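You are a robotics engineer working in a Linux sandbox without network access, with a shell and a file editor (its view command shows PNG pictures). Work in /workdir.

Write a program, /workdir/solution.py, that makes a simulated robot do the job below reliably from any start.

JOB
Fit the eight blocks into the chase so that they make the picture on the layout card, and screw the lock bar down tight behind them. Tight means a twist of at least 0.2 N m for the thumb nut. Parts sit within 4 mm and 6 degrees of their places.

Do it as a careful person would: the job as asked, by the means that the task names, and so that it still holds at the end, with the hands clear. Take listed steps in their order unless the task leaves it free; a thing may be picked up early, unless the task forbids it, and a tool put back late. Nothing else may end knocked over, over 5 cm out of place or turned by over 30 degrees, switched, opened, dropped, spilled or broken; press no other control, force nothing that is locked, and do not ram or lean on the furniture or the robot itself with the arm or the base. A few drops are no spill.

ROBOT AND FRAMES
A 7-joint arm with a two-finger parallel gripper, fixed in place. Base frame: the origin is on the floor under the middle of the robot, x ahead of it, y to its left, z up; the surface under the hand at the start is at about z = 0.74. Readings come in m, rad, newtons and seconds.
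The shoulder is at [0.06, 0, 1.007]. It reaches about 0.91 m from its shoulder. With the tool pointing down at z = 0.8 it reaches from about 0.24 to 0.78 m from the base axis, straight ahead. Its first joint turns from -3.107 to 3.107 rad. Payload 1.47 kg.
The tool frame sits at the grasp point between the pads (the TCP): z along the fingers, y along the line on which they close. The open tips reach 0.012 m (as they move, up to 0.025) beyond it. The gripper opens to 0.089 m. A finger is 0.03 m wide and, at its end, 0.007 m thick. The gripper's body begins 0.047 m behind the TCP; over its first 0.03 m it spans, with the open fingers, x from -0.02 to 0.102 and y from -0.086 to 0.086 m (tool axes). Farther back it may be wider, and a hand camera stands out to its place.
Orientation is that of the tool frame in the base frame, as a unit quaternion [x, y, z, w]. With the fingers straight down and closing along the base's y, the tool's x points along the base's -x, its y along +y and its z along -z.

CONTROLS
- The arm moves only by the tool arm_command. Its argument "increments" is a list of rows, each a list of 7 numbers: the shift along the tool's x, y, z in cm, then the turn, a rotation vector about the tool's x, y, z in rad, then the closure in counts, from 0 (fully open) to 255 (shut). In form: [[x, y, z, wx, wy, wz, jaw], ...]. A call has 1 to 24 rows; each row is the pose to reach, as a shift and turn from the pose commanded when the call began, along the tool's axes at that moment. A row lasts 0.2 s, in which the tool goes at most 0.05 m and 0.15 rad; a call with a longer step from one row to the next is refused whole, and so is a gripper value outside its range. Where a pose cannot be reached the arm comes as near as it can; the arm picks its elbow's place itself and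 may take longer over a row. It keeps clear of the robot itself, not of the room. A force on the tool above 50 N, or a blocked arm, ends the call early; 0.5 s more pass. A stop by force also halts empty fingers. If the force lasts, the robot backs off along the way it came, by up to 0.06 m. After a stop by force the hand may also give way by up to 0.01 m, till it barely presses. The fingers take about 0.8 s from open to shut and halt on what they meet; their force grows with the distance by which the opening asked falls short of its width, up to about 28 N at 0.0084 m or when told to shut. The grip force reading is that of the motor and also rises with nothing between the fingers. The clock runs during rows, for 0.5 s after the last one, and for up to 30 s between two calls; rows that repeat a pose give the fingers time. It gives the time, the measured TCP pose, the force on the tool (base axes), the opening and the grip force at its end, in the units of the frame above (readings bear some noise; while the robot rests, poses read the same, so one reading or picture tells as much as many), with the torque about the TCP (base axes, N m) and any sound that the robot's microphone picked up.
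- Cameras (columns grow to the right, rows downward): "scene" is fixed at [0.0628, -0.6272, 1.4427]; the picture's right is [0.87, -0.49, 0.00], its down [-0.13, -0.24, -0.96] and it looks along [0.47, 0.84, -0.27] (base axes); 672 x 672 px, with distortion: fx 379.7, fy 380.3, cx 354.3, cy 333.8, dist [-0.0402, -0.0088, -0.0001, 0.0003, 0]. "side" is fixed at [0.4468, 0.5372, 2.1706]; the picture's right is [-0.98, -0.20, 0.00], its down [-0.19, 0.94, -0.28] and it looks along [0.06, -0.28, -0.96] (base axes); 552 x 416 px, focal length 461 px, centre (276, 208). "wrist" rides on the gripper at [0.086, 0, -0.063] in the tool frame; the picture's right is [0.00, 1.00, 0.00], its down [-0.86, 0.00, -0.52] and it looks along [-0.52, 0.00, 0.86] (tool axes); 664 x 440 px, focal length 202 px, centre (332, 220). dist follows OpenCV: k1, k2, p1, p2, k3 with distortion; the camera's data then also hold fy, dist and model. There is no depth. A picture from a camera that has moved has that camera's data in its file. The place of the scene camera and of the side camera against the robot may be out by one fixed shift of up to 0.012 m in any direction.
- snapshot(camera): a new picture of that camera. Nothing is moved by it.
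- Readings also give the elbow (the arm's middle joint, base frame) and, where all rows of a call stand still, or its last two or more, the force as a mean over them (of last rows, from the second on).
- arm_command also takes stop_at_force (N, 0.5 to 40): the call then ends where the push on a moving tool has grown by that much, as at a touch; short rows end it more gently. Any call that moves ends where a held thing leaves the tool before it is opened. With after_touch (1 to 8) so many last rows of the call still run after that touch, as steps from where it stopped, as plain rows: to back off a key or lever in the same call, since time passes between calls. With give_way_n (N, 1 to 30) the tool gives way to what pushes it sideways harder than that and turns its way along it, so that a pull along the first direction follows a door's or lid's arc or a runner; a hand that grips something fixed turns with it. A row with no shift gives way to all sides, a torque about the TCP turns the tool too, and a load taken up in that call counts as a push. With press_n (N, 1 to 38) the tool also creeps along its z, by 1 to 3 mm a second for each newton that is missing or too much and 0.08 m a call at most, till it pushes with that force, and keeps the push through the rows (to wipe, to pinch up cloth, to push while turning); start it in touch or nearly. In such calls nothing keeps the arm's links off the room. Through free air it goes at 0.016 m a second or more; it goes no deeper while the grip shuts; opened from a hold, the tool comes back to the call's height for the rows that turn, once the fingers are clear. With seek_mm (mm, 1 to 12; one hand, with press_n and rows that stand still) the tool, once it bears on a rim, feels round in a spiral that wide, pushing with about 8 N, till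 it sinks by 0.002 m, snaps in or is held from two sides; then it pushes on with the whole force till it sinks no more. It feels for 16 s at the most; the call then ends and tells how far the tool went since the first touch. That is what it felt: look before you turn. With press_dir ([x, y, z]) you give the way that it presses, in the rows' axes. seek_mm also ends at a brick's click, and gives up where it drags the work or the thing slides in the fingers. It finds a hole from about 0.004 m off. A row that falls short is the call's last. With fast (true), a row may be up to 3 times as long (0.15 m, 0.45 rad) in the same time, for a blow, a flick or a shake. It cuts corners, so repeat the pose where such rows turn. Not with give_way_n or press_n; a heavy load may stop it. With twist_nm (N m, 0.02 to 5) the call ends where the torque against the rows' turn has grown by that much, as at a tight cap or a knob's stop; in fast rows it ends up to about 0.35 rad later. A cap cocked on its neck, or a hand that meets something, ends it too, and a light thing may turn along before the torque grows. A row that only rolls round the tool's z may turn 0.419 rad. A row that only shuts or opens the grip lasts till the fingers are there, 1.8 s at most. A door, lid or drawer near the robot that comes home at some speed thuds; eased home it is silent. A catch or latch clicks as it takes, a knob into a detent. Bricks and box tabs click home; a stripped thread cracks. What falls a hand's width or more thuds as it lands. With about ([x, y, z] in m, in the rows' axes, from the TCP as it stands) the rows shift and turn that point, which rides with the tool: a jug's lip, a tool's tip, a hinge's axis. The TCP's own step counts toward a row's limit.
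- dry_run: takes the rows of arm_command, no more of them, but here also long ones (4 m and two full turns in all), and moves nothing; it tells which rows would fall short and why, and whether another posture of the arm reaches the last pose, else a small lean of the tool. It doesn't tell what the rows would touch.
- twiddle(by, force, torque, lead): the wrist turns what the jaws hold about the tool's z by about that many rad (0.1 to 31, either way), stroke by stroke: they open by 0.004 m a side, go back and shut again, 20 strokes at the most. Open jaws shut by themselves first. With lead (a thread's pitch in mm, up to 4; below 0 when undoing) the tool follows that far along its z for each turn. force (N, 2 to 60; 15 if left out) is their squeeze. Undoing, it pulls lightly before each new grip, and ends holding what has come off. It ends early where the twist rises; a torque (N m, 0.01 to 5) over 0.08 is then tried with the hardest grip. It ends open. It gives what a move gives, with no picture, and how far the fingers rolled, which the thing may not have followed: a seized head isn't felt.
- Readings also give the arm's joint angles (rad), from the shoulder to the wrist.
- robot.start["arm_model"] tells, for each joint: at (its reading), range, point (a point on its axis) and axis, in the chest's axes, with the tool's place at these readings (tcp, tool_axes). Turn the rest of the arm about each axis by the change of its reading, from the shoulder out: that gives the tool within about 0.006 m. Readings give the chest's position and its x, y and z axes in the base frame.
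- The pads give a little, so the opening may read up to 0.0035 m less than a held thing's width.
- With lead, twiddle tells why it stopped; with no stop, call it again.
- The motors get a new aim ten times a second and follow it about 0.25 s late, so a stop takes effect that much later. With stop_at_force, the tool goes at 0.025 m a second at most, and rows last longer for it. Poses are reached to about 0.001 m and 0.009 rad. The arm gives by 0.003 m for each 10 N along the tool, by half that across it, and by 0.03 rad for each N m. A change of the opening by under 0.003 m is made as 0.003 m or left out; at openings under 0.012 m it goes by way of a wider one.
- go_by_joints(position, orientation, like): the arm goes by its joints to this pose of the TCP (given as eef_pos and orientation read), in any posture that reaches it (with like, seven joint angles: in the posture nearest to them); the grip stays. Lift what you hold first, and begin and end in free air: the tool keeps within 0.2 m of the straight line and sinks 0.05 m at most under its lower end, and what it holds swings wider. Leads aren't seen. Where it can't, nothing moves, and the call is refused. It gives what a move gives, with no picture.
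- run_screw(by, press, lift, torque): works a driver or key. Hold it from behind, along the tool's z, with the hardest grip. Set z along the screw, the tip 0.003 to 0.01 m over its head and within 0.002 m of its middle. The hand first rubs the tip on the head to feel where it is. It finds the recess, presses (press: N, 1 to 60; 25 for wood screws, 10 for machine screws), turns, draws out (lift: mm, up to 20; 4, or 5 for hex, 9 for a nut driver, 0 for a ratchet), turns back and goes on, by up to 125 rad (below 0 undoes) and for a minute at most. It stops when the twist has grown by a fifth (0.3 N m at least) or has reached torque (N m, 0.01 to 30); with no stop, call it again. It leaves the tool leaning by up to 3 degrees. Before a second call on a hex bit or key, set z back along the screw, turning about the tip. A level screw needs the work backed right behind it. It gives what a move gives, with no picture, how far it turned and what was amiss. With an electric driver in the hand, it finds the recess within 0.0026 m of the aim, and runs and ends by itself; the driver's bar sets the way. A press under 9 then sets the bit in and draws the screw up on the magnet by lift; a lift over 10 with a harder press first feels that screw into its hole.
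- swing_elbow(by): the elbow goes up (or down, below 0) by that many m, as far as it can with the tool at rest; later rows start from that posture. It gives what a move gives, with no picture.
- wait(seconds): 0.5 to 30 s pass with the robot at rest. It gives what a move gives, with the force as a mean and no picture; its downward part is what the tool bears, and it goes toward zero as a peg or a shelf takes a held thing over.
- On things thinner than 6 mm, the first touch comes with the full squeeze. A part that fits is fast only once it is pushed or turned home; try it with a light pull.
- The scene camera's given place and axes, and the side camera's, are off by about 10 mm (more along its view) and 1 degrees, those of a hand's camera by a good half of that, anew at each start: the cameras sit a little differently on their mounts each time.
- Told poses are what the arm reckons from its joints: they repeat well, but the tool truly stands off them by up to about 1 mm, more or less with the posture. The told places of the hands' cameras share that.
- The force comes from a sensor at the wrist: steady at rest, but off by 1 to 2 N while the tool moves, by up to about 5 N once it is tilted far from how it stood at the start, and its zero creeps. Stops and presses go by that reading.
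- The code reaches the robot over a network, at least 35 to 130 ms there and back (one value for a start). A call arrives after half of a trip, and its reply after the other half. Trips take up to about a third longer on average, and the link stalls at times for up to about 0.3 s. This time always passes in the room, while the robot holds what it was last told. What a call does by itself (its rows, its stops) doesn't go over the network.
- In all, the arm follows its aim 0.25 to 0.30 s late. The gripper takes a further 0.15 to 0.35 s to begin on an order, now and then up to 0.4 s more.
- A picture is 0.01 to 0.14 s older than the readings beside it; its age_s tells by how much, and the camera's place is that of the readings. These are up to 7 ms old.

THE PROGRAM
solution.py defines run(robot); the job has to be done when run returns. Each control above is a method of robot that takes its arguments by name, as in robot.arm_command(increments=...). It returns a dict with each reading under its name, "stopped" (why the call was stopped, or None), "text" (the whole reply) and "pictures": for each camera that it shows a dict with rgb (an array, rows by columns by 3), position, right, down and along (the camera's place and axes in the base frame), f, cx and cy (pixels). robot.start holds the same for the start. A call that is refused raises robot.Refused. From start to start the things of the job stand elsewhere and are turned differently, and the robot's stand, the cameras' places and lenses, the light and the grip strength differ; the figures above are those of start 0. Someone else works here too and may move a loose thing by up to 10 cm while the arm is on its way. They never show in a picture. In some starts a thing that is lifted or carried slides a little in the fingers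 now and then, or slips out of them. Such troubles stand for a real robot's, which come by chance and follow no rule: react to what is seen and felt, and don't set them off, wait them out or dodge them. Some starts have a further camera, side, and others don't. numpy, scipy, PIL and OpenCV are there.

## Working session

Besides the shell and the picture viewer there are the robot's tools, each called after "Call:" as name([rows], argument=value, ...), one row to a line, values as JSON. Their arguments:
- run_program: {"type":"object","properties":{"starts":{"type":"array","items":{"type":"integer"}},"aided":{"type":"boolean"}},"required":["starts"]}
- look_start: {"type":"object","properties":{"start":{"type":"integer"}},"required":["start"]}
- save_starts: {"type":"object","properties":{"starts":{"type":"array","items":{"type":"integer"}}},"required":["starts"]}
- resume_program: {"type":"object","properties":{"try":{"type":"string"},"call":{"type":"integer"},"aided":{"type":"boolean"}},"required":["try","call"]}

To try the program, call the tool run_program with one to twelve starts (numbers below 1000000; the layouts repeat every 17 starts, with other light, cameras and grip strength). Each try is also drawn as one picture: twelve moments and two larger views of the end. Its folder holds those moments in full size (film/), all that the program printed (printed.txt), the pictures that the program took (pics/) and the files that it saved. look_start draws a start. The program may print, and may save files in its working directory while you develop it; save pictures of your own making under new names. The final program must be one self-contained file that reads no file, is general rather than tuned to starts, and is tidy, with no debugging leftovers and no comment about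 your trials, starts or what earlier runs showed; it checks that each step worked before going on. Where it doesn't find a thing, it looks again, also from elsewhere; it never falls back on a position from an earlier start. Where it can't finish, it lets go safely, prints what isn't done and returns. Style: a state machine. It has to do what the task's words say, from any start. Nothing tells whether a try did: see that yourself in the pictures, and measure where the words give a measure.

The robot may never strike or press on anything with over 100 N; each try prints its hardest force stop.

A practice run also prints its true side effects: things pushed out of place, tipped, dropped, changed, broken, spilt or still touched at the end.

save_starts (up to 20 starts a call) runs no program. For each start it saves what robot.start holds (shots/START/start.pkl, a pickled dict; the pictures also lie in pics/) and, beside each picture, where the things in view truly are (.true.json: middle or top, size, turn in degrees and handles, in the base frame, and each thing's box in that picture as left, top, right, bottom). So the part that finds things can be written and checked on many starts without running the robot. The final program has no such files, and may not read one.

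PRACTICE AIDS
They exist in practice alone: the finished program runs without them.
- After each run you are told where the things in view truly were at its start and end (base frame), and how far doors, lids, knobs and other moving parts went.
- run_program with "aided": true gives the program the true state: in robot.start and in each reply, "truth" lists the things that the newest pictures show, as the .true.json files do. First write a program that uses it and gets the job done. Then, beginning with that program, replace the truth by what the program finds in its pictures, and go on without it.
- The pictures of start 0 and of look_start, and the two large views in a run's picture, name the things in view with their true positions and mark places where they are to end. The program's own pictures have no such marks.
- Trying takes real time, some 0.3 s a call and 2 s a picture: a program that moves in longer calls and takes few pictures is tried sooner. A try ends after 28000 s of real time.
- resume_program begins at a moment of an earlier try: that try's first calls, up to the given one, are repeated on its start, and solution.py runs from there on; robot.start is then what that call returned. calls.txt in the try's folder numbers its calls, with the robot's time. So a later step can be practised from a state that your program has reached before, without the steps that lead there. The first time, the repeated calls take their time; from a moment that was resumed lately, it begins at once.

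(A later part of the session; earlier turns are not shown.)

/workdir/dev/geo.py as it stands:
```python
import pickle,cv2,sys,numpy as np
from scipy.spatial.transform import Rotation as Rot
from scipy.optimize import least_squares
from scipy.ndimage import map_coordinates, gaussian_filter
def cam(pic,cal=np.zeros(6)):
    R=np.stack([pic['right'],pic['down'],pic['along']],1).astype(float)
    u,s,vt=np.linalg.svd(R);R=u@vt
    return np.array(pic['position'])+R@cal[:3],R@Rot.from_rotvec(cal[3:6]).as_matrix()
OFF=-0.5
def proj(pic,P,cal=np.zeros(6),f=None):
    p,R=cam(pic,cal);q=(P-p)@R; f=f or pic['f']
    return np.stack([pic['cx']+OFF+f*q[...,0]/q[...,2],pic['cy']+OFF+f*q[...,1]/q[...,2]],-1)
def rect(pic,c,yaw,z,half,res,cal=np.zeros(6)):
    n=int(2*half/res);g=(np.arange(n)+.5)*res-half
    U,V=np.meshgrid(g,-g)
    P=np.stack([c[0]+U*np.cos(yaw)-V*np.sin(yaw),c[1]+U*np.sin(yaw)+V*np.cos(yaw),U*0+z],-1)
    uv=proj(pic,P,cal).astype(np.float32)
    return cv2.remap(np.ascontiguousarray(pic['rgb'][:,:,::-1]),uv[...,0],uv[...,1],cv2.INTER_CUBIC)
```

```bash
cd /workdir; cat src/20_things.py; cat src/30_view.py
```

```text
# --------------------------------------------------------------------------- the things

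CELL = 26 * MM
UNDERSIZE = 0.2 * MM
BLOCK_TOP = 22 * MM
RELIEF_TOP = 23.5 * MM
BAR_TOP = 12 * MM
NUT_TOP = 23 * MM
PLATE = 10 * MM
WALL_TOP = 10 * MM
INNER = 65.6 * MM
STUD_TOP = 24 * MM
STUDS = (np.array([-44, 153.2]) * MM, np.array([44, 153.2]) * MM)
THREAD_PITCH_MM = 1.0

CHASE_BOXES = [mm_box((-99.5, 99.5), (-15.8, 173), (-10, 2)),
               mm_box((-79.6, -65.6), (-14, 165), (0, 10)),
               mm_box((65.6, 79.6), (-14, 165), (0, 10)),
               mm_box((-79.6, 79.6), (-14, 0), (0, 10)),
               mm_box((-47, -41), (150, 156.4), (0, 24)),
               mm_box((41, 47), (150, 156.4), (0, 24))]

# The forme as the layout card draws it, with the lock bar at the top.
LAYOUT = ("HHHQQ",
          "HZZQQ",
          "ZZBBB",
          "LLLBC",
          "SSTCC")

# Channels (weights of red, green and blue) that drop where an edge is crossed outward.
WARMTH = np.array([1.0, 0.0, -1.0])
BRASS = np.array([1.3, 0.0, -0.6])
UNTEAL = np.array([1.0, -0.5, -0.5])
DARKNESS = -np.ones(3) / 3


@dataclass(eq=False)
class Part:
    """A loose part. Its own frame has the origin under it and the chase's axes when home."""
    name: str
    kind: str
    home: np.ndarray
    boxes: list
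    sides: list = field(default_factory=list)
    top: float = 0.0
    pose: np.ndarray = None
    fitted: bool = False
    tries: int = 0


def make_block(letter, name):
    cells = {(col, 4 - row) for row, line in enumerate(LAYOUT)
             for col, mark in enumerate(line) if mark == letter}
    middle = (np.min(list(cells), 0) + np.max(list(cells), 0)) / 2
    boxes, sides = [], []
    for cell in sorted(cells):
        centre = (cell - middle) * CELL
        box = np.array([centre[0] + CELL * np.array([-0.5, 0.5]),
                        centre[1] + CELL * np.array([-0.5, 0.5]), [0, BLOCK_TOP]])
        for axis, sign in ((0, -1), (0, 1), (1, -1), (1, 1)):
            normal = np.eye(2)[axis] * sign
            if tuple(cell + normal.astype(int)) not in cells:
                box[axis, (sign + 1) // 2] -= sign * UNDERSIZE
                sides.append((centre + normal * (CELL / 2 - UNDERSIZE), normal, CELL))
        boxes.append(box)
    home = shift((middle[0] - 2) * CELL, (middle[1] + 0.5) * CELL)
    return Part(name, "block", home, boxes, sides, BLOCK_TOP)


def make_bar():
    sides = [(np.array(middle) * MM, np.array(normal, float), length * MM)
             for middle, normal, length in (((0, 12), (0, 1), 128), ((0, -22), (0, -1), 128),
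                                            ((64, -5), (1, 0), 34), ((-64, -5), (-1, 0), 34))]
    boxes = [mm_box((-64, 64), (-22, 12), (0, 12)), mm_box((-15, 15), (-6, 6), (12, 34))]
    return Part("lock bar", "bar", shift(0, STUDS[0][1]), boxes, sides, BAR_TOP)


def make_nut(name, stud):
    boxes = [mm_box((-12, 12), (-12, 12), (13, 23)), mm_box((-7, 7), (-7, 7), (0, 13))]
    return Part(name, "nut", shift(*stud, BAR_TOP), boxes, [], NUT_TOP)


def make_parts():
    """All the parts, in the order in which they go in."""
    names = (("S", "short block"), ("T", "small square block"), ("C", "corner block"),
             ("L", "long block"), ("B", "branch block"), ("Z", "zigzag block"),
             ("Q", "large square block"), ("H", "hook block"))
    return ([make_block(*entry) for entry in names]
            + [make_bar(), make_nut("left thumb nut", STUDS[0]),
               make_nut("right thumb nut", STUDS[1])])


# --------------------------------------------------------------------------- the gripper

FULL_GAP = 0.0888


def tip_reach(gap):
    """How far the finger tips stand beyond the TCP: the fingers swing on parallel links."""
    return np.sqrt(0.055 ** 2 - (gap / 2 - 0.009) ** 2) - 0.0299


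def finger_boxes(gap):
    tip, boxes = tip_reach(gap), []
    for side in (-1, 1):
        for thick, start, end in ((0.007, 0.018, 0.0), (0.013, 0.045, 0.017), (0.04, 0.08, 0.04)):
            across = sorted([side * gap / 2, side * (gap / 2 + thick)])
            boxes.append(np.array([[-0.0155, 0.0155], across, [tip - start, tip - end]]))
    return boxes


# --------------------------------------------------------------------------- pictures

class Eye:
    """What is learnt about the hand camera: its error on the mount and its colour balance."""

    def __init__(self):
        self.mount = np.eye(4)
        self.gains = np.ones(3, np.float32)


class View:
    """A picture of the hand camera, with the tool pose and finger gap it was taken at."""

    def __init__(self, picture, tool, gap, eye):
        axes = np.stack([picture["right"], picture["down"], picture["along"]], 1)
        self.told = rigid(Rotation.from_matrix(axes).as_matrix(), picture["position"])
        self.raw = np.ascontiguousarray(picture["rgb"], np.float32)
        self.focal = picture["f"]
        self.centre = np.array([picture["cx"], picture["cy"]]) - 0.5
        self.size = np.array(self.raw.shape[1::-1])
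        self.tool, self.gap, self.eye = tool, gap, eye
        self.fingers = self.cover([(tool, finger_boxes(gap))])
        self.fingers[int(0.86 * self.size[1]):] = 1

    @property
    def pose(self):
        return self.told @ self.eye.mount

    def project(self, points, pose=None):
        """Pixels of base-frame points; those behind the camera land far outside."""
        local = carry(inverse(self.pose if pose is None else pose), points)
        depth = local[..., 2:]
        pixels = self.centre + self.focal * local[..., :2] / np.maximum(depth, 0.005)
        return np.where(depth > 0.005, pixels, -4000.0)

    def cover(self, bodies):
        """Mask of the pixels that the boxes of some (pose, boxes) pairs fill."""
        mask = np.zeros(self.raw.shape[:2], np.uint8)
        for pose, boxes in bodies:
            for box in boxes:
                pixels = self.project(carry(pose, corners(box)))
                if np.abs(pixels).max() < 3000:
                    hull = cv2.convexHull(np.int32(np.round(pixels * 8)))
                    cv2.fillConvexPoly(mask, hull, 1, shift=3)
        return mask

    def masked(self, mask, pixels):
        """Whether pixels lie under a mask or off the picture."""
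        inside = np.all((pixels > 2) & (pixels < self.size - 3), -1)
        index = np.where(inside[..., None], pixels + 0.5, 0).astype(int)
        return ~inside | (mask[index[..., 1], index[..., 0]] > 0)

    def colours(self, pixels):
        grid = np.float32(pixels)
        return self.eye.gains * cv2.remap(self.raw, grid[..., 0], grid[..., 1], cv2.INTER_LINEAR,
                                          borderMode=cv2.BORDER_REPLICATE)

    def plan(self, plane, half, step):
        """A plane seen from straight above (rows run along its y), and where it is in view."""
        count = int(round(half / step))
        x, y = np.meshgrid(*[np.arange(-count, count + 1) * step] * 2)
        pixels = self.project(carry(plane, np.stack([x, y, 0 * x], -1)))
        wide = cv2.dilate(self.fingers, np.ones((7, 7), np.uint8))
        return self.colours(pixels), ~self.masked(wide, pixels)


# --------------------------------------------------------------------------- fitting edges
# A mark is a point on a thing's outline: its place, the outline's direction, the outward
# direction, and the colour channel that drops outward; twelve numbers in a row.

def line_marks(start, end, outward, channel, spacing=2 * MM):
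    start, end = np.asarray(start, float), np.asarray(end, float)
    length = np.linalg.norm(end - start)
    along = np.linspace(0, 1, max(2, int(length / spacing)))[:, None]
    rest = np.r_[(end - start) / length, outward, channel]
    return np.hstack([start + along * (end - start), np.tile(rest, (len(along), 1))])


def ring_marks(centre, radius, outward, channel, count):
    angle = np.arange(count) * 2 * np.pi / count
    radial = np.stack([np.cos(angle), np.sin(angle), 0 * angle], 1)
    return np.hstack([centre + radius * radial, np.cross([0, 0, 1], radial), outward * radial,
                      np.tile(channel, (count, 1))])


def chase_marks(eye):
    """The edges of the chase that stand out when seen from a point in its frame."""
    x, y = eye[:2] / MM
    lines = []
    for s in (-1, 1):
        if s * x < 95:
            lines.append(((s * 99.4, -10, 0), (s * 99.4, 168, 0), (s, 0, 0), UNTEAL))
        z = 10 if s * x < 79.4 else 0
        lines.append(((s * 79.4, 15, z), (s * 79.4, 145, z), (s, 0, 0), DARKNESS))
        if s * x < 62:
            lines.append(((s * 65.8, 8, 0), (s * 65.8, 160, 0), (-s, 0, 0), DARKNESS))
    if y > 3:
        lines.append(((-60, -0.2, 0), (60, -0.2, 0), (0, 1, 0), DARKNESS))
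    if y > 60:
        lines.append(((-60, -13.7, 10), (60, -13.7, 10), (0, -1, 0), UNTEAL))
    if y < 168:
        lines.append(((-35, 173, 0), (35, 173, 0), (0, 1, 0), UNTEAL))
    return np.vstack([line_marks(np.array(a) * MM, np.array(b) * MM, out, channel, 4 * MM)
                      for a, b, out, channel in lines])


def part_marks(part, eye):
    """A part's silhouette and holes, seen from a point in its frame."""
    if part.kind == "nut":
        top = np.array([0, 0, NUT_TOP])
        rim = ring_marks(top, 12.1 * MM, 1, BRASS, 48)
        far = rim[:, 6:9] @ (eye - top) < -0.3 * np.linalg.norm(eye[:2])
        rim = rim[far] if np.linalg.norm(eye[:2]) > 0.015 else rim
        return np.vstack([rim, ring_marks(top, 3 * MM, -1, BRASS, 24)])
    marks = []
    for middle, normal, length in part.sides:
        z = 0.0 if (eye[:2] - middle) @ normal > 0 else part.top
        half = np.array([-normal[1], normal[0]]) * (length / 2 - 1.5 * MM)
        marks.append(line_marks(np.r_[middle - half, z], np.r_[middle + half, z],
                                np.r_[normal, 0], WARMTH))
    if part.kind == "bar":
        marks += [ring_marks(np.array([stud[0], 0, BAR_TOP]), 3.5 * MM, -1, WARMTH, 16)
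                  for stud in STUDS]
    return np.vstack(marks)


@dataclass
class Trace:
    """Where the marks of a thing were found in one view."""
    view: View
    points: np.ndarray
    pixels: np.ndarray
    normals: np.ndarray
    sought: int

    def misses(self, pose, camera=None):
        seen = self.view.project(carry(pose, self.points), camera)
        return np.sum((seen - self.pixels) * self.normals, 1)


def trace_marks(view, pose, marks, reach, hidden, backed=None):
    """Look across each mark for its edge.

    Marks are left out whose inside is in the mask hidden or whose outside is in backed.
    """
    pixels = view.project(carry(pose, marks[:, :3]))
    along = view.project(carry(pose, marks[:, :3] + 1e-4 * marks[:, 3:6])) - pixels
    outward = view.project(carry(pose, marks[:, :3] + 1e-4 * marks[:, 6:9])) - pixels
    along /= np.linalg.norm(along, axis=1, keepdims=True) + 1e-12
    normals = along[:, ::-1] * [-1, 1]
    normals *= np.sign(np.sum(normals * outward, 1, keepdims=True))
    keep = ~view.masked(hidden, pixels - 3 * normals)
    if backed is not None:
        keep &= ~view.masked(backed, pixels + 2.5 * normals)
    marks, pixels, normals, along = marks[keep], pixels[keep], normals[keep], along[keep]
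    if not len(marks):
        return Trace(view, np.zeros((0, 3)), pixels, normals, 0)
    offsets = np.arange(-reach - 2, reach + 2.01, 0.25)
    across = pixels[:, None] + offsets[None, :, None] * normals[:, None]
    profile = sum(view.colours(across + side * along[:, None]) for side in (-0.8, 0, 0.8)) / 3
    drop = -4 * gaussian_filter1d(np.einsum("nkc,nc->nk", profile, marks[:, 9:]), 2.6, order=1)
    best = 8 + np.argmax((drop * np.exp(-0.5 * (offsets / (1.3 * reach)) ** 2))[:, 8:-8], 1)
    rows = np.arange(len(best))
    for _ in range(3):
        best += (drop[rows, best + 1] > drop[rows, best]).astype(int)
        best -= (drop[rows, best - 1] > drop[rows, best]).astype(int)
    before, peak, after = drop[rows, best - 1], drop[rows, best], drop[rows, best + 1]
    vertex = np.clip(0.5 * (before - after) / np.minimum(before - 2 * peak + after, -1e-6), -1, 1)
    found = pixels + (offsets[best] + 0.25 * vertex)[:, None] * normals
    clear = peak > 3.0
    return Trace(view, marks[clear, :3], found[clear], normals[clear], len(marks))


def robust_fit(misses, start, spread, scale):
    """Minimise edge misses in pixels; spread is how far each unknown is expected from 0."""
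    x, spread = np.array(start, float), np.asarray(spread, float)
    for _ in range(8):
        miss = misses(x)
        slopes = np.stack([(misses(x + 1e-5 * unit) - miss) / 1e-5 for unit in np.eye(len(x))], 1)
        weight = 1 / (1 + (miss / scale) ** 2) ** 2
        step = np.linalg.solve(slopes.T @ (slopes * weight[:, None]) + np.diag(spread ** -2),
                               slopes.T @ (miss * weight) + x / spread ** 2)
        x -= step
        if np.abs(step).max() < 1e-5:
            break
    return x


def fit_outline(view, posed, spread, marks_of, boxes=(), blockers=(), reaches=(5, 3, 1.5)):
    """Fit posed(x) to the picture. Gives the pose and the share of its outline that agrees."""
    x = np.zeros(len(spread))
    others = view.cover(blockers)
    for reach in reaches:
        pose = posed(x)
        marks = marks_of(carry(inverse(pose), view.pose[:3, 3]))
        own = view.cover([(pose, boxes)]) if len(boxes) else 0 * others
        holes = np.einsum("nc,nc->n", marks[:, :2], marks[:, 6:8]) < -0.03
        del holes
        trace = trace_marks(view, pose, marks, reach, view.fingers | others, own | others)
        if len(trace.points) < 10:
            return pose, 0.0
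        x = robust_fit(lambda y: trace.misses(posed(y)), x, spread, 0.5 * reach)
    return posed(x), np.sum(np.abs(trace.misses(posed(x))) < 0.7) / trace.sought
```

```bash
cd /workdir; cat dev/base.py; cat dev/m2.py; cat dev/fitchase.py
```

```text
import numpy as np, pickle, time, cv2
from scipy.spatial.transform import Rotation as Rot
def down(yaw, lean=0.0):
    """yaw: direction in which the camera looks (tool -x); lean>0 tips the fingers that way"""
    R0=np.array([[-1,0,0],[0,1,0],[0,0,-1.0]])
    return Rot.from_euler('z',yaw).as_matrix()@Rot.from_euler('y',-lean).as_matrix()@R0
class Arm:
    def __init__(s,robot):
        s.r=robot; s.last=robot.start; s.jaw=0; s.log=[]
        s.take(robot.start)
    def take(s,o):
        s.last=o; s.p=np.array(o['eef_pos'],float); s.R=Rot.from_quat(o['orientation']).as_matrix()
    def rows(s,p,R,jaw,step=0.04,astep=0.13):
        d=s.R.T@(np.array(p)-s.p); w=Rot.from_matrix(s.R.T@R).as_rotvec()
        n=int(max(1,np.ceil(np.linalg.norm(d)/step),np.ceil(np.linalg.norm(w)/astep)))
        return [list(d*100*k/n)+list(w*k/n)+[jaw] for k in range(1,n+1)]
    def move(s,p,R=None,jaw=None,step=0.04,astep=0.13,**kw):
        R=s.R if R is None else R
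        if jaw is not None: s.jaw=jaw
        while True:
            rows=s.rows(p,R,s.jaw,step,astep)
            o=s.r.arm_command(increments=rows[:24],**kw); s.take(o)
            if len(rows)<=24 or o['stopped']: break
        print('move',np.round(p,4),'err mm',np.round((s.p-p)*1000,2),'deg',np.round(np.degrees(Rot.from_matrix(R.T@s.R).as_rotvec()),2),o['stopped'],'F',o['force'],'gap',o['finger_gap'],'t',o['clock'],'q',o['joint angles'],list(o.get('pictures',{})))
        return o
    def snap(s,tag=''):
        o=s.r.snapshot(camera='wrist')
        s.log.append(dict(tag=tag,pic=dict(o['pictures']['wrist']),p=s.p.copy(),R=s.R.copy(),truth=o.get('truth'),gap=s.last['finger_gap'],q=s.last['joint angles']))
        return o
    def save(s):
        pickle.dump(s.log,open('log.pkl','wb'))

class Kin:
    def __init__(s,start):
        m=start['arm_model']; o=np.array(start['chest position']); A=np.array(start['chest axes']).T
        s.at=np.array(m['at']); s.pts=o+np.array(m['point'])@A.T; s.ax=np.array(m['axis'])@A.T
        s.ax/=np.linalg.norm(s.ax,axis=1)[:,None]
        s.p0=o+A@np.array(m['tcp']); s.R0=Rot.from_matrix(A@np.array(m['tool_axes']).T).as_matrix()
    def fk(s,q):
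        Rs=Rot.from_rotvec(s.ax*(np.array(q)-s.at)[:,None]).as_matrix()
        R=np.eye(3);t=np.zeros(3);pts=[];ax=[]
        for i in range(7):
            pts.append(R@s.pts[i]+t);ax.append(R@s.ax[i])
            t=t+R@(s.pts[i]-Rs[i]@s.pts[i]);R=R@Rs[i]
        return R@s.p0+t,R@s.R0,np.array(pts),np.array(ax)
    def ik(s,p,R):
        a=np.arctan2(p[1],p[0]-0.06); yaw=np.arctan2(-R[1,0],-R[0,0])
        q=np.array([a,0.3,0,1.9,0,np.pi-2.2,(a-yaw)%(2*np.pi)-np.pi])
        for _ in range(40):
            tp,tR,pts,ax=s.fk(q)
            e=np.r_[p-tp,0.3*Rot.from_matrix(R@tR.T).as_rotvec()]
            if np.abs(e).max()<1e-5: break
            J=np.vstack([np.cross(ax,tp-pts).T,0.3*ax.T]);J[:,2]=0
            d=J.T@np.linalg.solve(J@J.T+1e-5*np.eye(6),e)
            q=q+d*min(1,0.4/np.abs(d).max())
        else: return None
        q[6]=(q[6]+np.pi)%(2*np.pi)-np.pi
        return q
def gbj(a,k,p,R):
    q=k.ik(np.array(p),R); t0=a.last['clock']
    o=a.r.go_by_joints(position=[float(x) for x in p],orientation=[float(x) for x in Rot.from_matrix(R).as_quat()],like=[float(x) for x in q]); a.take(o)
    print('gbj',np.round(p,4),'err',np.round((a.p-p)*1000,2),np.round(np.degrees(Rot.from_matrix(R.T@a.R).as_rotvec()),2),'dq',np.round(np.array(o['joint angles'])-q,3),'dt',round(o['clock']-t0,1),o['stopped'])
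    return o
import sys;sys.path.insert(0,'dev')
from geo import *
from fitchase import W
g=pickle.load(open('dev/g1.pkl','rb'));cal=np.array([g['c%d'%i] for i in range(6)])
L5=pickle.load(open('runs/005_start1/log.pkl','rb'));L4=pickle.load(open('runs/004_start1/log.pkl','rb'));L6=pickle.load(open('runs/006_start1/log.pkl','rb'))
def crop(pic,P,half=30,s=6,curves=()):
    c=np.round(proj(pic,P,cal)).astype(int)
    M=np.float32([[s,0,-(c[0]-half)*s],[0,s,-(c[1]-half)*s]])
    im=cv2.warpAffine(np.ascontiguousarray(pic['rgb'][:,:,::-1]),M,(2*half*s,2*half*s),flags=cv2.INTER_CUBIC)
    for C in curves:
        uv=(proj(pic,np.array(C),cal)-(c-half))*s
        cv2.polylines(im,[np.int32(uv*16)],False,(0,255,255),1,cv2.LINE_AA,4)
    return im
def circ(c,r): 
    a=np.linspace(0,2*np.pi,40);return np.array(c)+r*np.stack([np.cos(a),np.sin(a),0*a],1)
def grid(ims,cols):
    ims=list(ims)
    while len(ims)%cols: ims.append(ims[0]*0)
    return np.vstack([np.hstack(ims[i:i+cols]) for i in range(0,len(ims),cols)])
if __name__=='__main__':
    ims=[]
    for l in [L5[8],L5[7],L5[25],L5[6],L5[13]]:
        for s in(-1,1):
            c=np.array([s*.045,.1525,0])
            cur=[W(circ(c,.003),g),W(circ(c+[0,0,.024],.002),g),W(circ(c+[0,0,.023],.003),g)]
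            ims.append(crop(l['pic'],W(c+[0,0,.012],g),32,6,cur))
    cv2.imwrite('view/a.png',grid(ims,5))
import sys;sys.path.insert(0,'dev')
from geo import *
names='x y yaw z0 t pw pv0 pv1 ow h iw wv0 wv1 iv f c0 c1 c2 c3 c4 c5'.split()
def W(P,g):
    c,s=np.cos(g['yaw']),np.sin(g['yaw'])
    return np.stack([g['x']+c*P[...,0]-s*P[...,1],g['y']+s*P[...,0]+c*P[...,1],g['z0']+P[...,2]],-1)
def edges(g,cl,g0=None):
    g0=g0 or g
    E=[]
    t,h=0,g['h']
    for s in (-1,1):
        # plate sides
        if s*cl[0]<0.098: E.append(('teal',[s*g['pw'],g['pv0']+.005,t],[s*g['pw'],g['pv1']-.005,t],[s,0,0]))
        else: E.append(('teal',[s*g['pw'],g['pv0']+.005,-g['t']],[s*g['pw'],g['pv1']-.005,-g['t']],[s,0,0]))
        z=h if s*cl[0]<0.079 else t
        E.append(('lum',[s*g['ow'],0.015,z],[s*g['ow'],g['wv1']-.02,z],[s,0,0]))
        if s*cl[0]<0.062: E.append(('lum',[s*g['iw'],0.008,t],[s*g['iw'],g['wv1']-.005,t],[-s,0,0]))
    if cl[1]>0.002: E.append(('lum',[-.06,g['iv'],t],[.06,g['iv'],t],[0,1,0]))
    z=t if cl[1]<0.17 else -g['t']
    E.append(('teal',[-.035,g['pv1'],z],[.035,g['pv1'],z],[0,1,0]))
    for s in (-1,1):
        z=t if cl[1]>-0.016 else -g['t']
        E.append(('teal',[s*.09,g['pv0'],z],[s*.098,g['pv0'],z],[0,-1,0]))
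    if cl[1]>0.06: E.append(('teal',[-.06,g['wv0'],h],[.06,g['wv0'],h],[0,-1,0]))
    return E
def chans(pic):
    a=pic['rgb'].astype(float)
    return {'lum':a.mean(2),'teal':(a[...,1]+a[...,2])/2-a[...,0]}
def fingermask(pic):
    m=np.zeros(pic['rgb'].shape[:2],np.uint8)
    for s in(-1,1):
        cv2.fillPoly(m,[np.int32([[332+s*80,255],[332+s*125,255],[332+s*332,440],[332+s*70,440]])],1)
    m[385:]=1
    return m>0
def measure(L,g,rad):
    cal=np.array([g['c%d'%i] for i in range(6)]);obs=[]
    for l in L:
        pic=l['pic'];ch=chans(pic);fm=fingermask(pic)
        p,R=cam(pic,cal);c,s=np.cos(g['yaw']),np.sin(g['yaw']);d=p-[g['x'],g['y'],0]
        cl=[c*d[0]+s*d[1],-s*d[0]+c*d[1]]
        o=[]
        for k,(kind,A,B,n) in enumerate(edges(g,cl)):
            A,B,n=map(np.array,(A,B,n));N=max(3,int(np.linalg.norm(A-B)/0.003))
            f=np.linspace(0,1,N);P=A+(B-A)*f[:,None]
            uv=proj(pic,W(P,g),cal,g['f']);tn=proj(pic,W(P+(B-A)*.01,g),cal,g['f'])-uv
            nn=np.stack([-tn[:,1],tn[:,0]],1);nn/=np.linalg.norm(nn,axis=1)[:,None]
            nn*=np.sign(((proj(pic,W(P+n*.001,g),cal,g['f'])-uv)*nn).sum(1))[:,None]
            ok=(uv[:,0]>8)&(uv[:,0]<655)&(uv[:,1]>8)&(uv[:,1]<430)&((W(P,g)-p)@R[:,2]>0.02)
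            ok[ok]&=~fm[uv[ok,1].astype(int),uv[ok,0].astype(int)]
            if not ok.any(): continue
            f,uv,nn=f[ok],uv[ok],nn[ok]
            ts=np.arange(-rad-1,rad+1.01,.25)
            tt=np.stack([-nn[:,1],nn[:,0]],1)
            pr=0
            for a in(-1.5,0,1.5):
                S=uv[:,None]+a*tt[:,None]+ts[None,:,None]*nn[:,None]
                pr=pr+map_coordinates(ch[kind],[S[...,1],S[...,0]],order=1,mode='nearest')/3
            gr=gaussian_filter(pr,(0,2.5),order=(0,1),mode='nearest')
            i=np.argmax(gr[:,4:-4],1)+4;r=np.arange(len(i))
            a,b,c2=gr[r,i-1],gr[r,i],gr[r,i+1]
            dt=ts[i]+.25*np.clip(.5*(a-c2)/(a-2*b+c2-1e-9),-1,1)
            ok=b>1
            o.append((k,f[ok],(uv+dt[:,None]*nn)[ok],nn[ok]))
        obs.append((pic,cl,o))
    return obs
def resid(g,obs,per=None,split=False):
    cal=np.array([g['c%d'%i] for i in range(6)]);out=[]
    for j,(pic,cl,o) in enumerate(obs):
        E=edges(g,cl) ; rr=[]
        for k,f,uv,nn in o:
            _,A,B,_=E[k];A,B=np.array(A),np.array(B)
            P=W(A+(B-A)*f[:,None],g)
            if per is not None: P=P+per[j]
            rr.append(((proj(pic,P,cal,g['f'])-uv)*nn).sum(1))
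        out.append(rr)
    if split: return out
    return np.concatenate([np.concatenate(r) for r in out])
def fit(L,g,free,rads=(8,5,3,2,2),perview=0):
    per=np.zeros((len(L),3))
    for rad in rads:
        obs=measure(L,g,rad)
        def F(x):
            h=dict(g);h.update(zip(free,x))
            if perview: return np.r_[resid(h,obs,x[len(free):].reshape(-1,3)),x[len(free):]/perview]
            return resid(h,obs)
        x0=[g[k] for k in free]+(list(per.ravel()) if perview else [])
        r=least_squares(F,x0,loss='soft_l1',f_scale=.3,x_scale='jac')
        g.update(zip(free,r.x))
        if perview: per=r.x[len(free):].reshape(-1,3)
        print(rad,len(r.fun),np.median(np.abs(r.fun)),np.std(r.fun))
    sd=np.sqrt(np.diag(np.linalg.pinv(r.jac.T@r.jac)))*.3
    print('; '.join(f'{k} {g[k]*(1000 if k!="f" else 1):.2f}±{s*(1000 if k!="f" else 1):.2f}' for k,s in zip(free,sd)))
    if perview: print(np.round(per*1000,2))
    for rr in resid(g,obs,per,True): print(np.round([np.median(r) for r in rr if len(r)],2))
    return g

if __name__=='__main__':
    L=pickle.load(open('runs/005_start1/log.pkl','rb'))[:15]+pickle.load(open('runs/004_start1/log.pkl','rb'))[:10]
    g=dict(x=0.3555,y=0.052,yaw=-1.494,z0=0.75,t=.01,pw=.098,pv0=-.016,pv1=.172,ow=.079,h=.01,iw=.066,wv0=-.014,wv1=.165,iv=0,f=202.2,c0=0,c1=0,c2=0,c3=0,c4=0,c5=0)
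    g=fit(L,g,'x y yaw c0 c1 c2 c3 c4 c5'.split(),(8,6))
    g=fit(L,g,'x y yaw z0 t pw pv0 pv1 ow h iw wv0 c0 c1 c2 c3 c4 c5'.split(),(5,3,2,2))
    g=fit(L,g,'x y yaw z0 t pw pv0 pv1 ow h iw wv0 c0 c1 c2 c3 c4 c5'.split(),(2,),perview=0.0005)
    pickle.dump(g,open('dev/g1.pkl','wb'))
```

View /workdir/start0/pics/000_wrist.png

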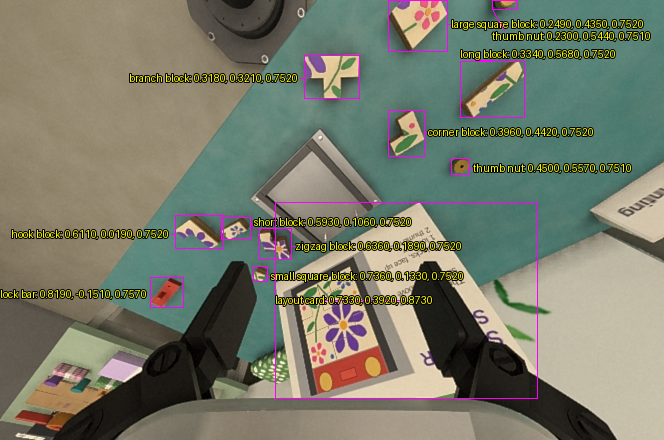

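View /workdir/start0/pics/000_scene.png

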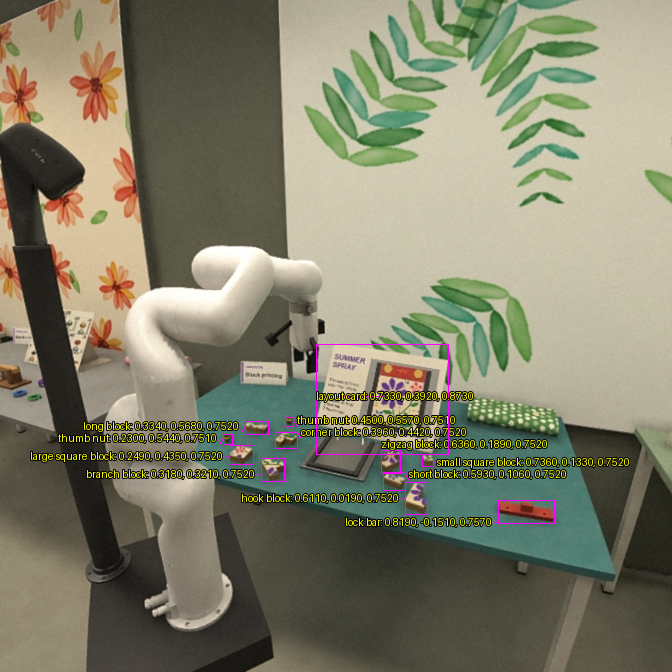

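View /workdir/view/m_side0.png

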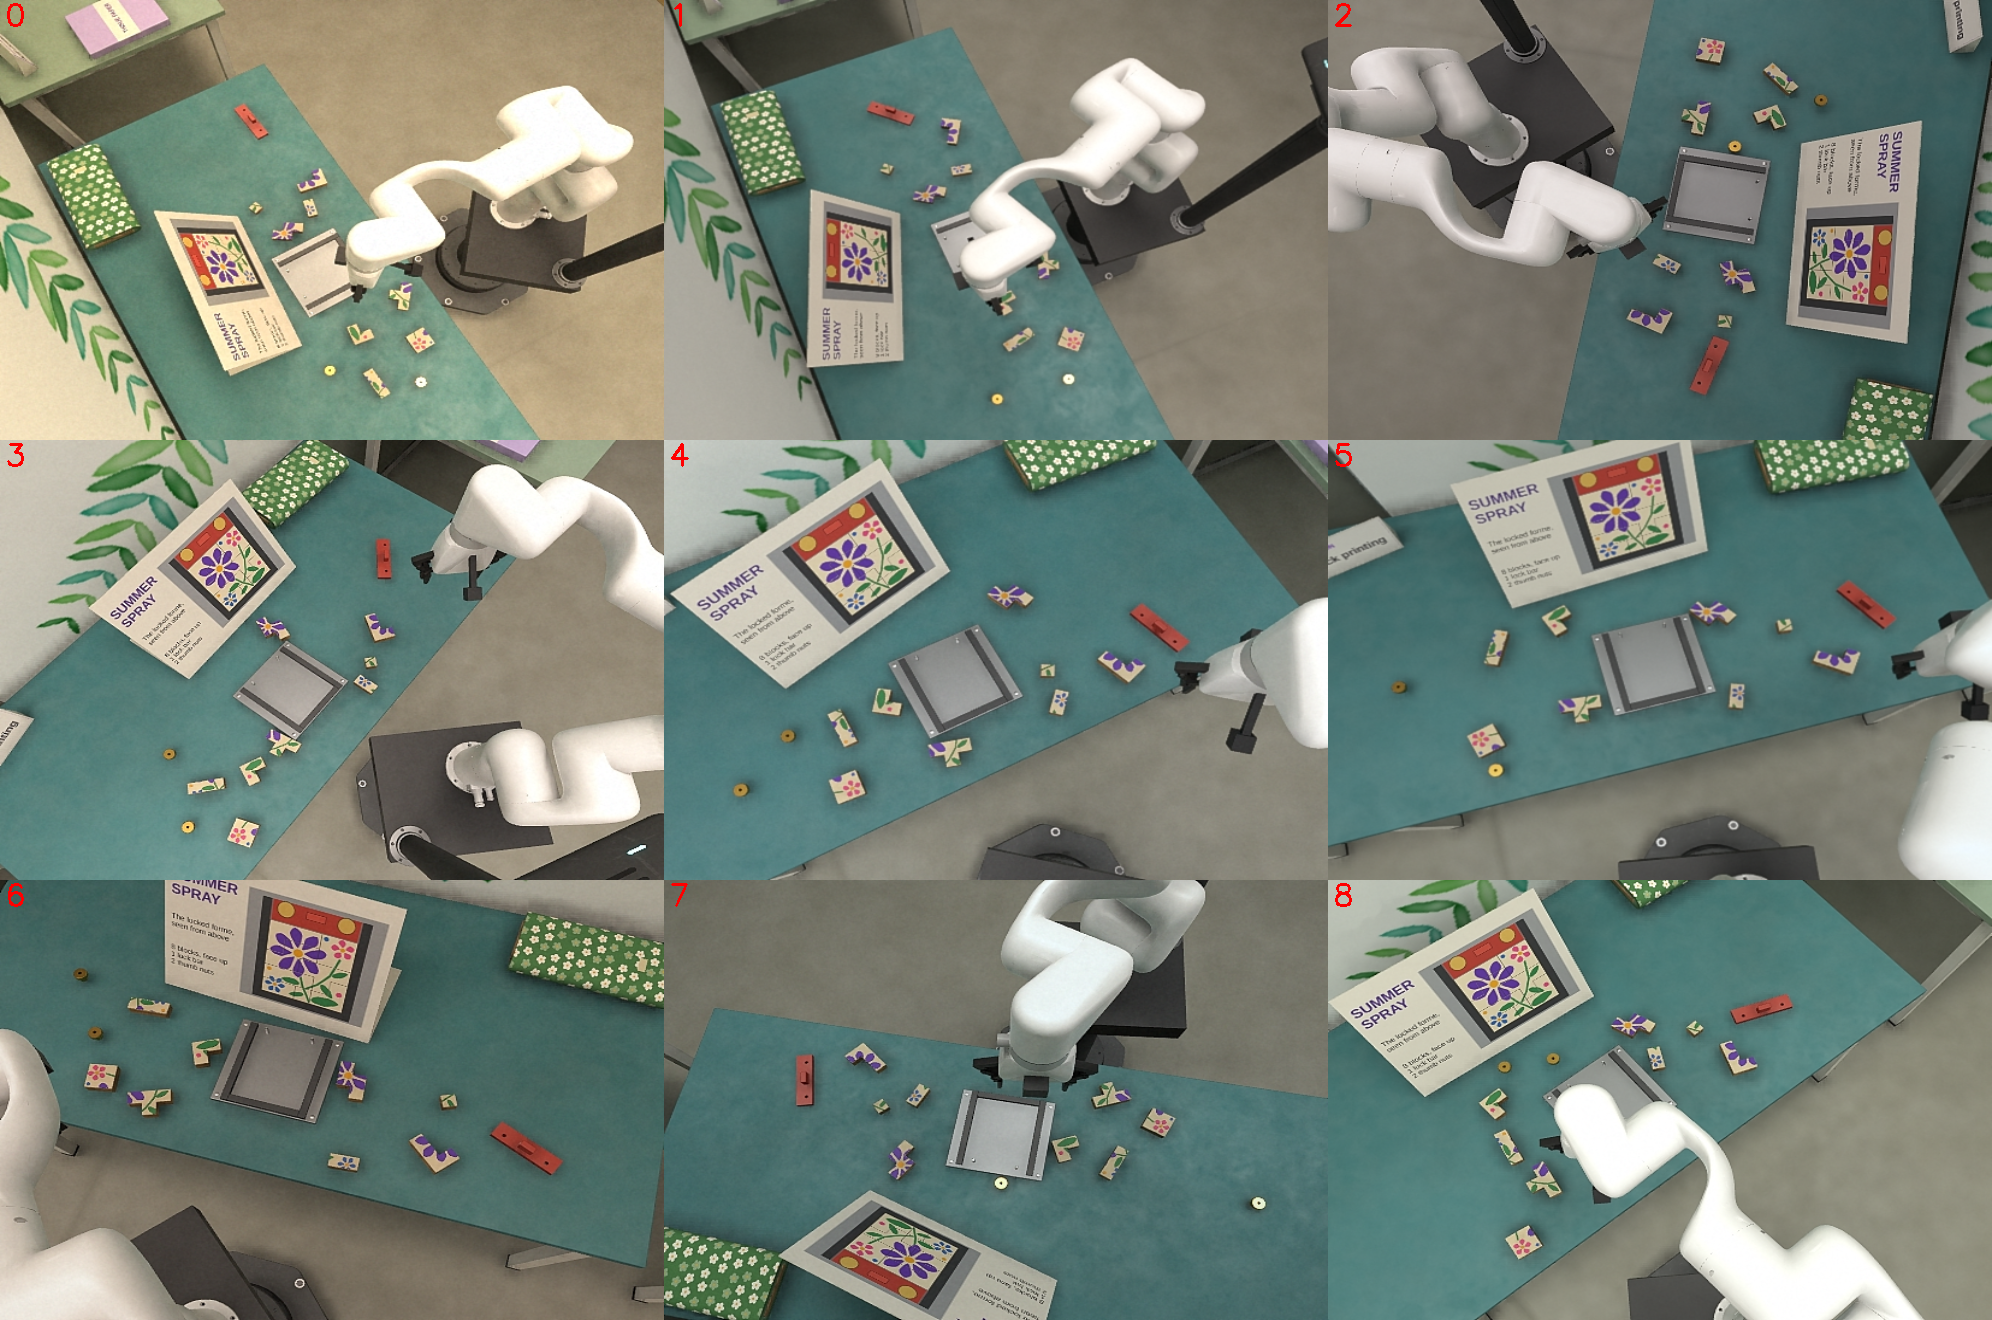

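```bash
cd /workdir; cat dev/geo.py; cat dev/e3.py; cat shots/1/pics/000_wrist.true.json | head -c 3500; ls shots/*/pics | head -30
```

```text
import pickle,cv2,sys,numpy as np
from scipy.spatial.transform import Rotation as Rot
from scipy.optimize import least_squares
from scipy.ndimage import map_coordinates, gaussian_filter
def cam(pic,cal=np.zeros(6)):
    R=np.stack([pic['right'],pic['down'],pic['along']],1).astype(float)
    u,s,vt=np.linalg.svd(R);R=u@vt
    return np.array(pic['position'])+R@cal[:3],R@Rot.from_rotvec(cal[3:6]).as_matrix()
OFF=-0.5
def proj(pic,P,cal=np.zeros(6),f=None):
    p,R=cam(pic,cal);q=(P-p)@R; f=f or pic['f']
    return np.stack([pic['cx']+OFF+f*q[...,0]/q[...,2],pic['cy']+OFF+f*q[...,1]/q[...,2]],-1)
def rect(pic,c,yaw,z,half,res,cal=np.zeros(6)):
    n=int(2*half/res);g=(np.arange(n)+.5)*res-half
    U,V=np.meshgrid(g,-g)
    P=np.stack([c[0]+U*np.cos(yaw)-V*np.sin(yaw),c[1]+U*np.sin(yaw)+V*np.cos(yaw),U*0+z],-1)
    uv=proj(pic,P,cal).astype(np.float32)
    return cv2.remap(np.ascontiguousarray(pic['rgb'][:,:,::-1]),uv[...,0],uv[...,1],cv2.INTER_CUBIC)
def run(robot):
    a=Arm(robot);k=Kin(robot.start)
    T={}
    for t in robot.start['truth']: T[t['name']]=t
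    o=gbj(a,k,[.45,.1,.95],down(-1.3)); print(o['text'])
    def jaw(j):
        a.jaw=j;o=robot.arm_command(increments=[[0,0,0,0,0,0,j]]);a.take(o);print('jaw',j,o['finger_gap'],o['gripper_force'],o['force'],o['stopped'])
    def ring(name,c,yaws,lean=0.3,d=0.03):
        for yaw in yaws:
            f=np.array([np.cos(yaw),np.sin(yaw)])
            gbj(a,k,np.r_[c-f*d,.84],down(yaw)); a.snap(name+' top')
            a.move(np.r_[c+f*0.02,.785],down(yaw,lean)); a.snap(name+' low')
            a.move(np.r_[c+f*0.02,.84],down(yaw))
    def hold(name,c,yaw,z,w,lift=0.04):
        gbj(a,k,np.r_[c,.84],down(yaw))
        jaw(int(max(0,(0.0888-w-0.014)/0.0888*255)))
        a.move(np.r_[c,z],down(yaw),step=0.01); a.snap(name+' open')
        jaw(255); a.snap(name+' shut')
        a.move(np.r_[c,z+lift],down(yaw),step=0.01); o=a.snap(name+' held'); print([t for t in o['truth'] if t['name']==name])
        a.move(np.r_[c,z+0.006],down(yaw),step=0.01)
        o=a.move(np.r_[c,z-0.004],down(yaw),step=0.002,stop_at_force=3); print(o['stopped'])
        jaw(int(max(0,(0.0888-w-0.014)/0.0888*255)))
        a.move(np.r_[c,.84],down(yaw)); jaw(0)
    def safe(c,yaw):
        q7=(np.arctan2(c[1],c[0]-.06)-yaw)%(2*np.pi)-np.pi
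        return yaw if abs(q7)<2.8 else yaw+np.pi
    for name,w,z,turn in [('large square block',.052,.774,0),('long block',.078,.769,np.pi/2),('thumb nut',.026,.779,0),('short block',.026,.777,0),('small square block',.026,.777,0),('lock bar',.012,.781,0)]:
        t=T[name]; c=np.array(t['centre'][:2]); yaw=np.radians(t['yaw'])
        if name=='thumb nut': c=np.array([.354,.487]); yaw=-0.6
        if name in('large square block','thumb nut','lock bar','short block'):
            ring(name,c,[safe(c,yaw+0.6),safe(c,yaw+2.0)])
        if name=='lock bar': c=c+np.array([-np.sin(yaw),np.cos(yaw)])*0.0045
        hold(name,c,safe(c,yaw+turn),z,w+(0.02 if name=='lock bar' else 0))
    a.save()
{"time_s": 0.0, "things": [{"name": "hook block", "centre": [0.398, -0.296, 0.752], "size": [0.078, 0.052, 0.024], "yaw": 63.0, "tilt": 0, "foot_top_z": [0.74, 0.763], "box": [0, 84, 69, 125]}, {"name": "large square block", "centre": [0.311, 0.391, 0.752], "size": [0.052, 0.052, 0.024], "yaw": 50.0, "tilt": 0, "foot_top_z": [0.74, 0.763], "box": [430, 5, 489, 73]}, {"name": "zigzag block", "centre": [0.509, -0.122, 0.752], "size": [0.078, 0.052, 0.024], "yaw": -30.0, "tilt": 0, "foot_top_z": [0.74, 0.763], "box": [146, 150, 183, 199]}, {"name": "branch block", "centre": [0.29, 0.179, 0.752], "size": [0.078, 0.052, 0.024], "yaw": -107.0, "tilt": 0, "foot_top_z": [0.74, 0.763], "box": [279, 0, 337, 57]}, {"name": "long block", "centre": [0.431, 0.35, 0.752], "size": [0.078, 0.026, 0.024], "yaw": -164.0, "tilt": 0, "foot_top_z": [0.74, 0.763], "box": [402, 105, 424, 157]}, {"name": "corner block", "centre": [0.425, 0.246, 0.752], "size": [0.052, 0.052, 0.024], "yaw": 12.0, "tilt": 0, "foot_top_z": [0.74, 0.763], "box": [337, 112, 371, 147]}, {"name": "short block", "centre": [0.407, -0.167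, 0.752], "size": [0.052, 0.026, 0.024], "yaw": 172.0, "tilt": 0, "foot_top_z": [0.74, 0.763], "box": [92, 100, 132, 136]}, {"name": "small square block", "centre": [0.592, -0.233, 0.752], "size": [0.026, 0.026, 0.024], "yaw": 138.0, "tilt": 0, "foot_top_z": [0.74, 0.763], "box": [119, 203, 143, 222]}, {"name": "lock bar", "centre": [0.53, -0.41, 0.757], "size": [0.128, 0.034, 0.034], "yaw": 139.0, "tilt": 0, "foot_top_z": [0.74, 0.774], "box": [7, 156, 49, 212]}, {"name": "thumb nut", "centre": [0.354, 0.487, 0.751], "size": [0.026, 0.026, 0.023], "yaw": 145.0, "tilt": 0, "foot_top_z": [0.74, 0.763], "box": [501, 66, 527, 88]}, {"name": "thumb nut", "centre": [0.532, 0.48, 0.751], "size": [0.026, 0.026, 0.023], "yaw": 77.0, "tilt": 0, "foot_top_z": [0.74, 0.763], "box": [460, 180, 478, 194]}, {"name": "layout card", "centre": [0.75, 0.082, 0.873], "size": [0.42, 0.193, 0.265], "yaw": -106.0, "tilt": 0, "foot_top_z": [0.74, 1.005], "box": [106, 214, 374, 411]}]}shots/0/pics:
000_scene.json
000_scene.png
000_scene.true.json
000_side.json
000_side.png
000_side.true.json
000_wrist.json
000_wrist.png
000_wrist.true.json

shots/1/pics:
000_scene.json
000_scene.png
000_scene.true.json
000_side.json
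000_side.png
000_side.true.json
000_wrist.json
000_wrist.png
000_wrist.true.json

shots/10/pics:
000_scene.json
000_scene.png
000_scene.true.json
000_side.json
000_side.png
000_side.true.json
000_wrist.json
```

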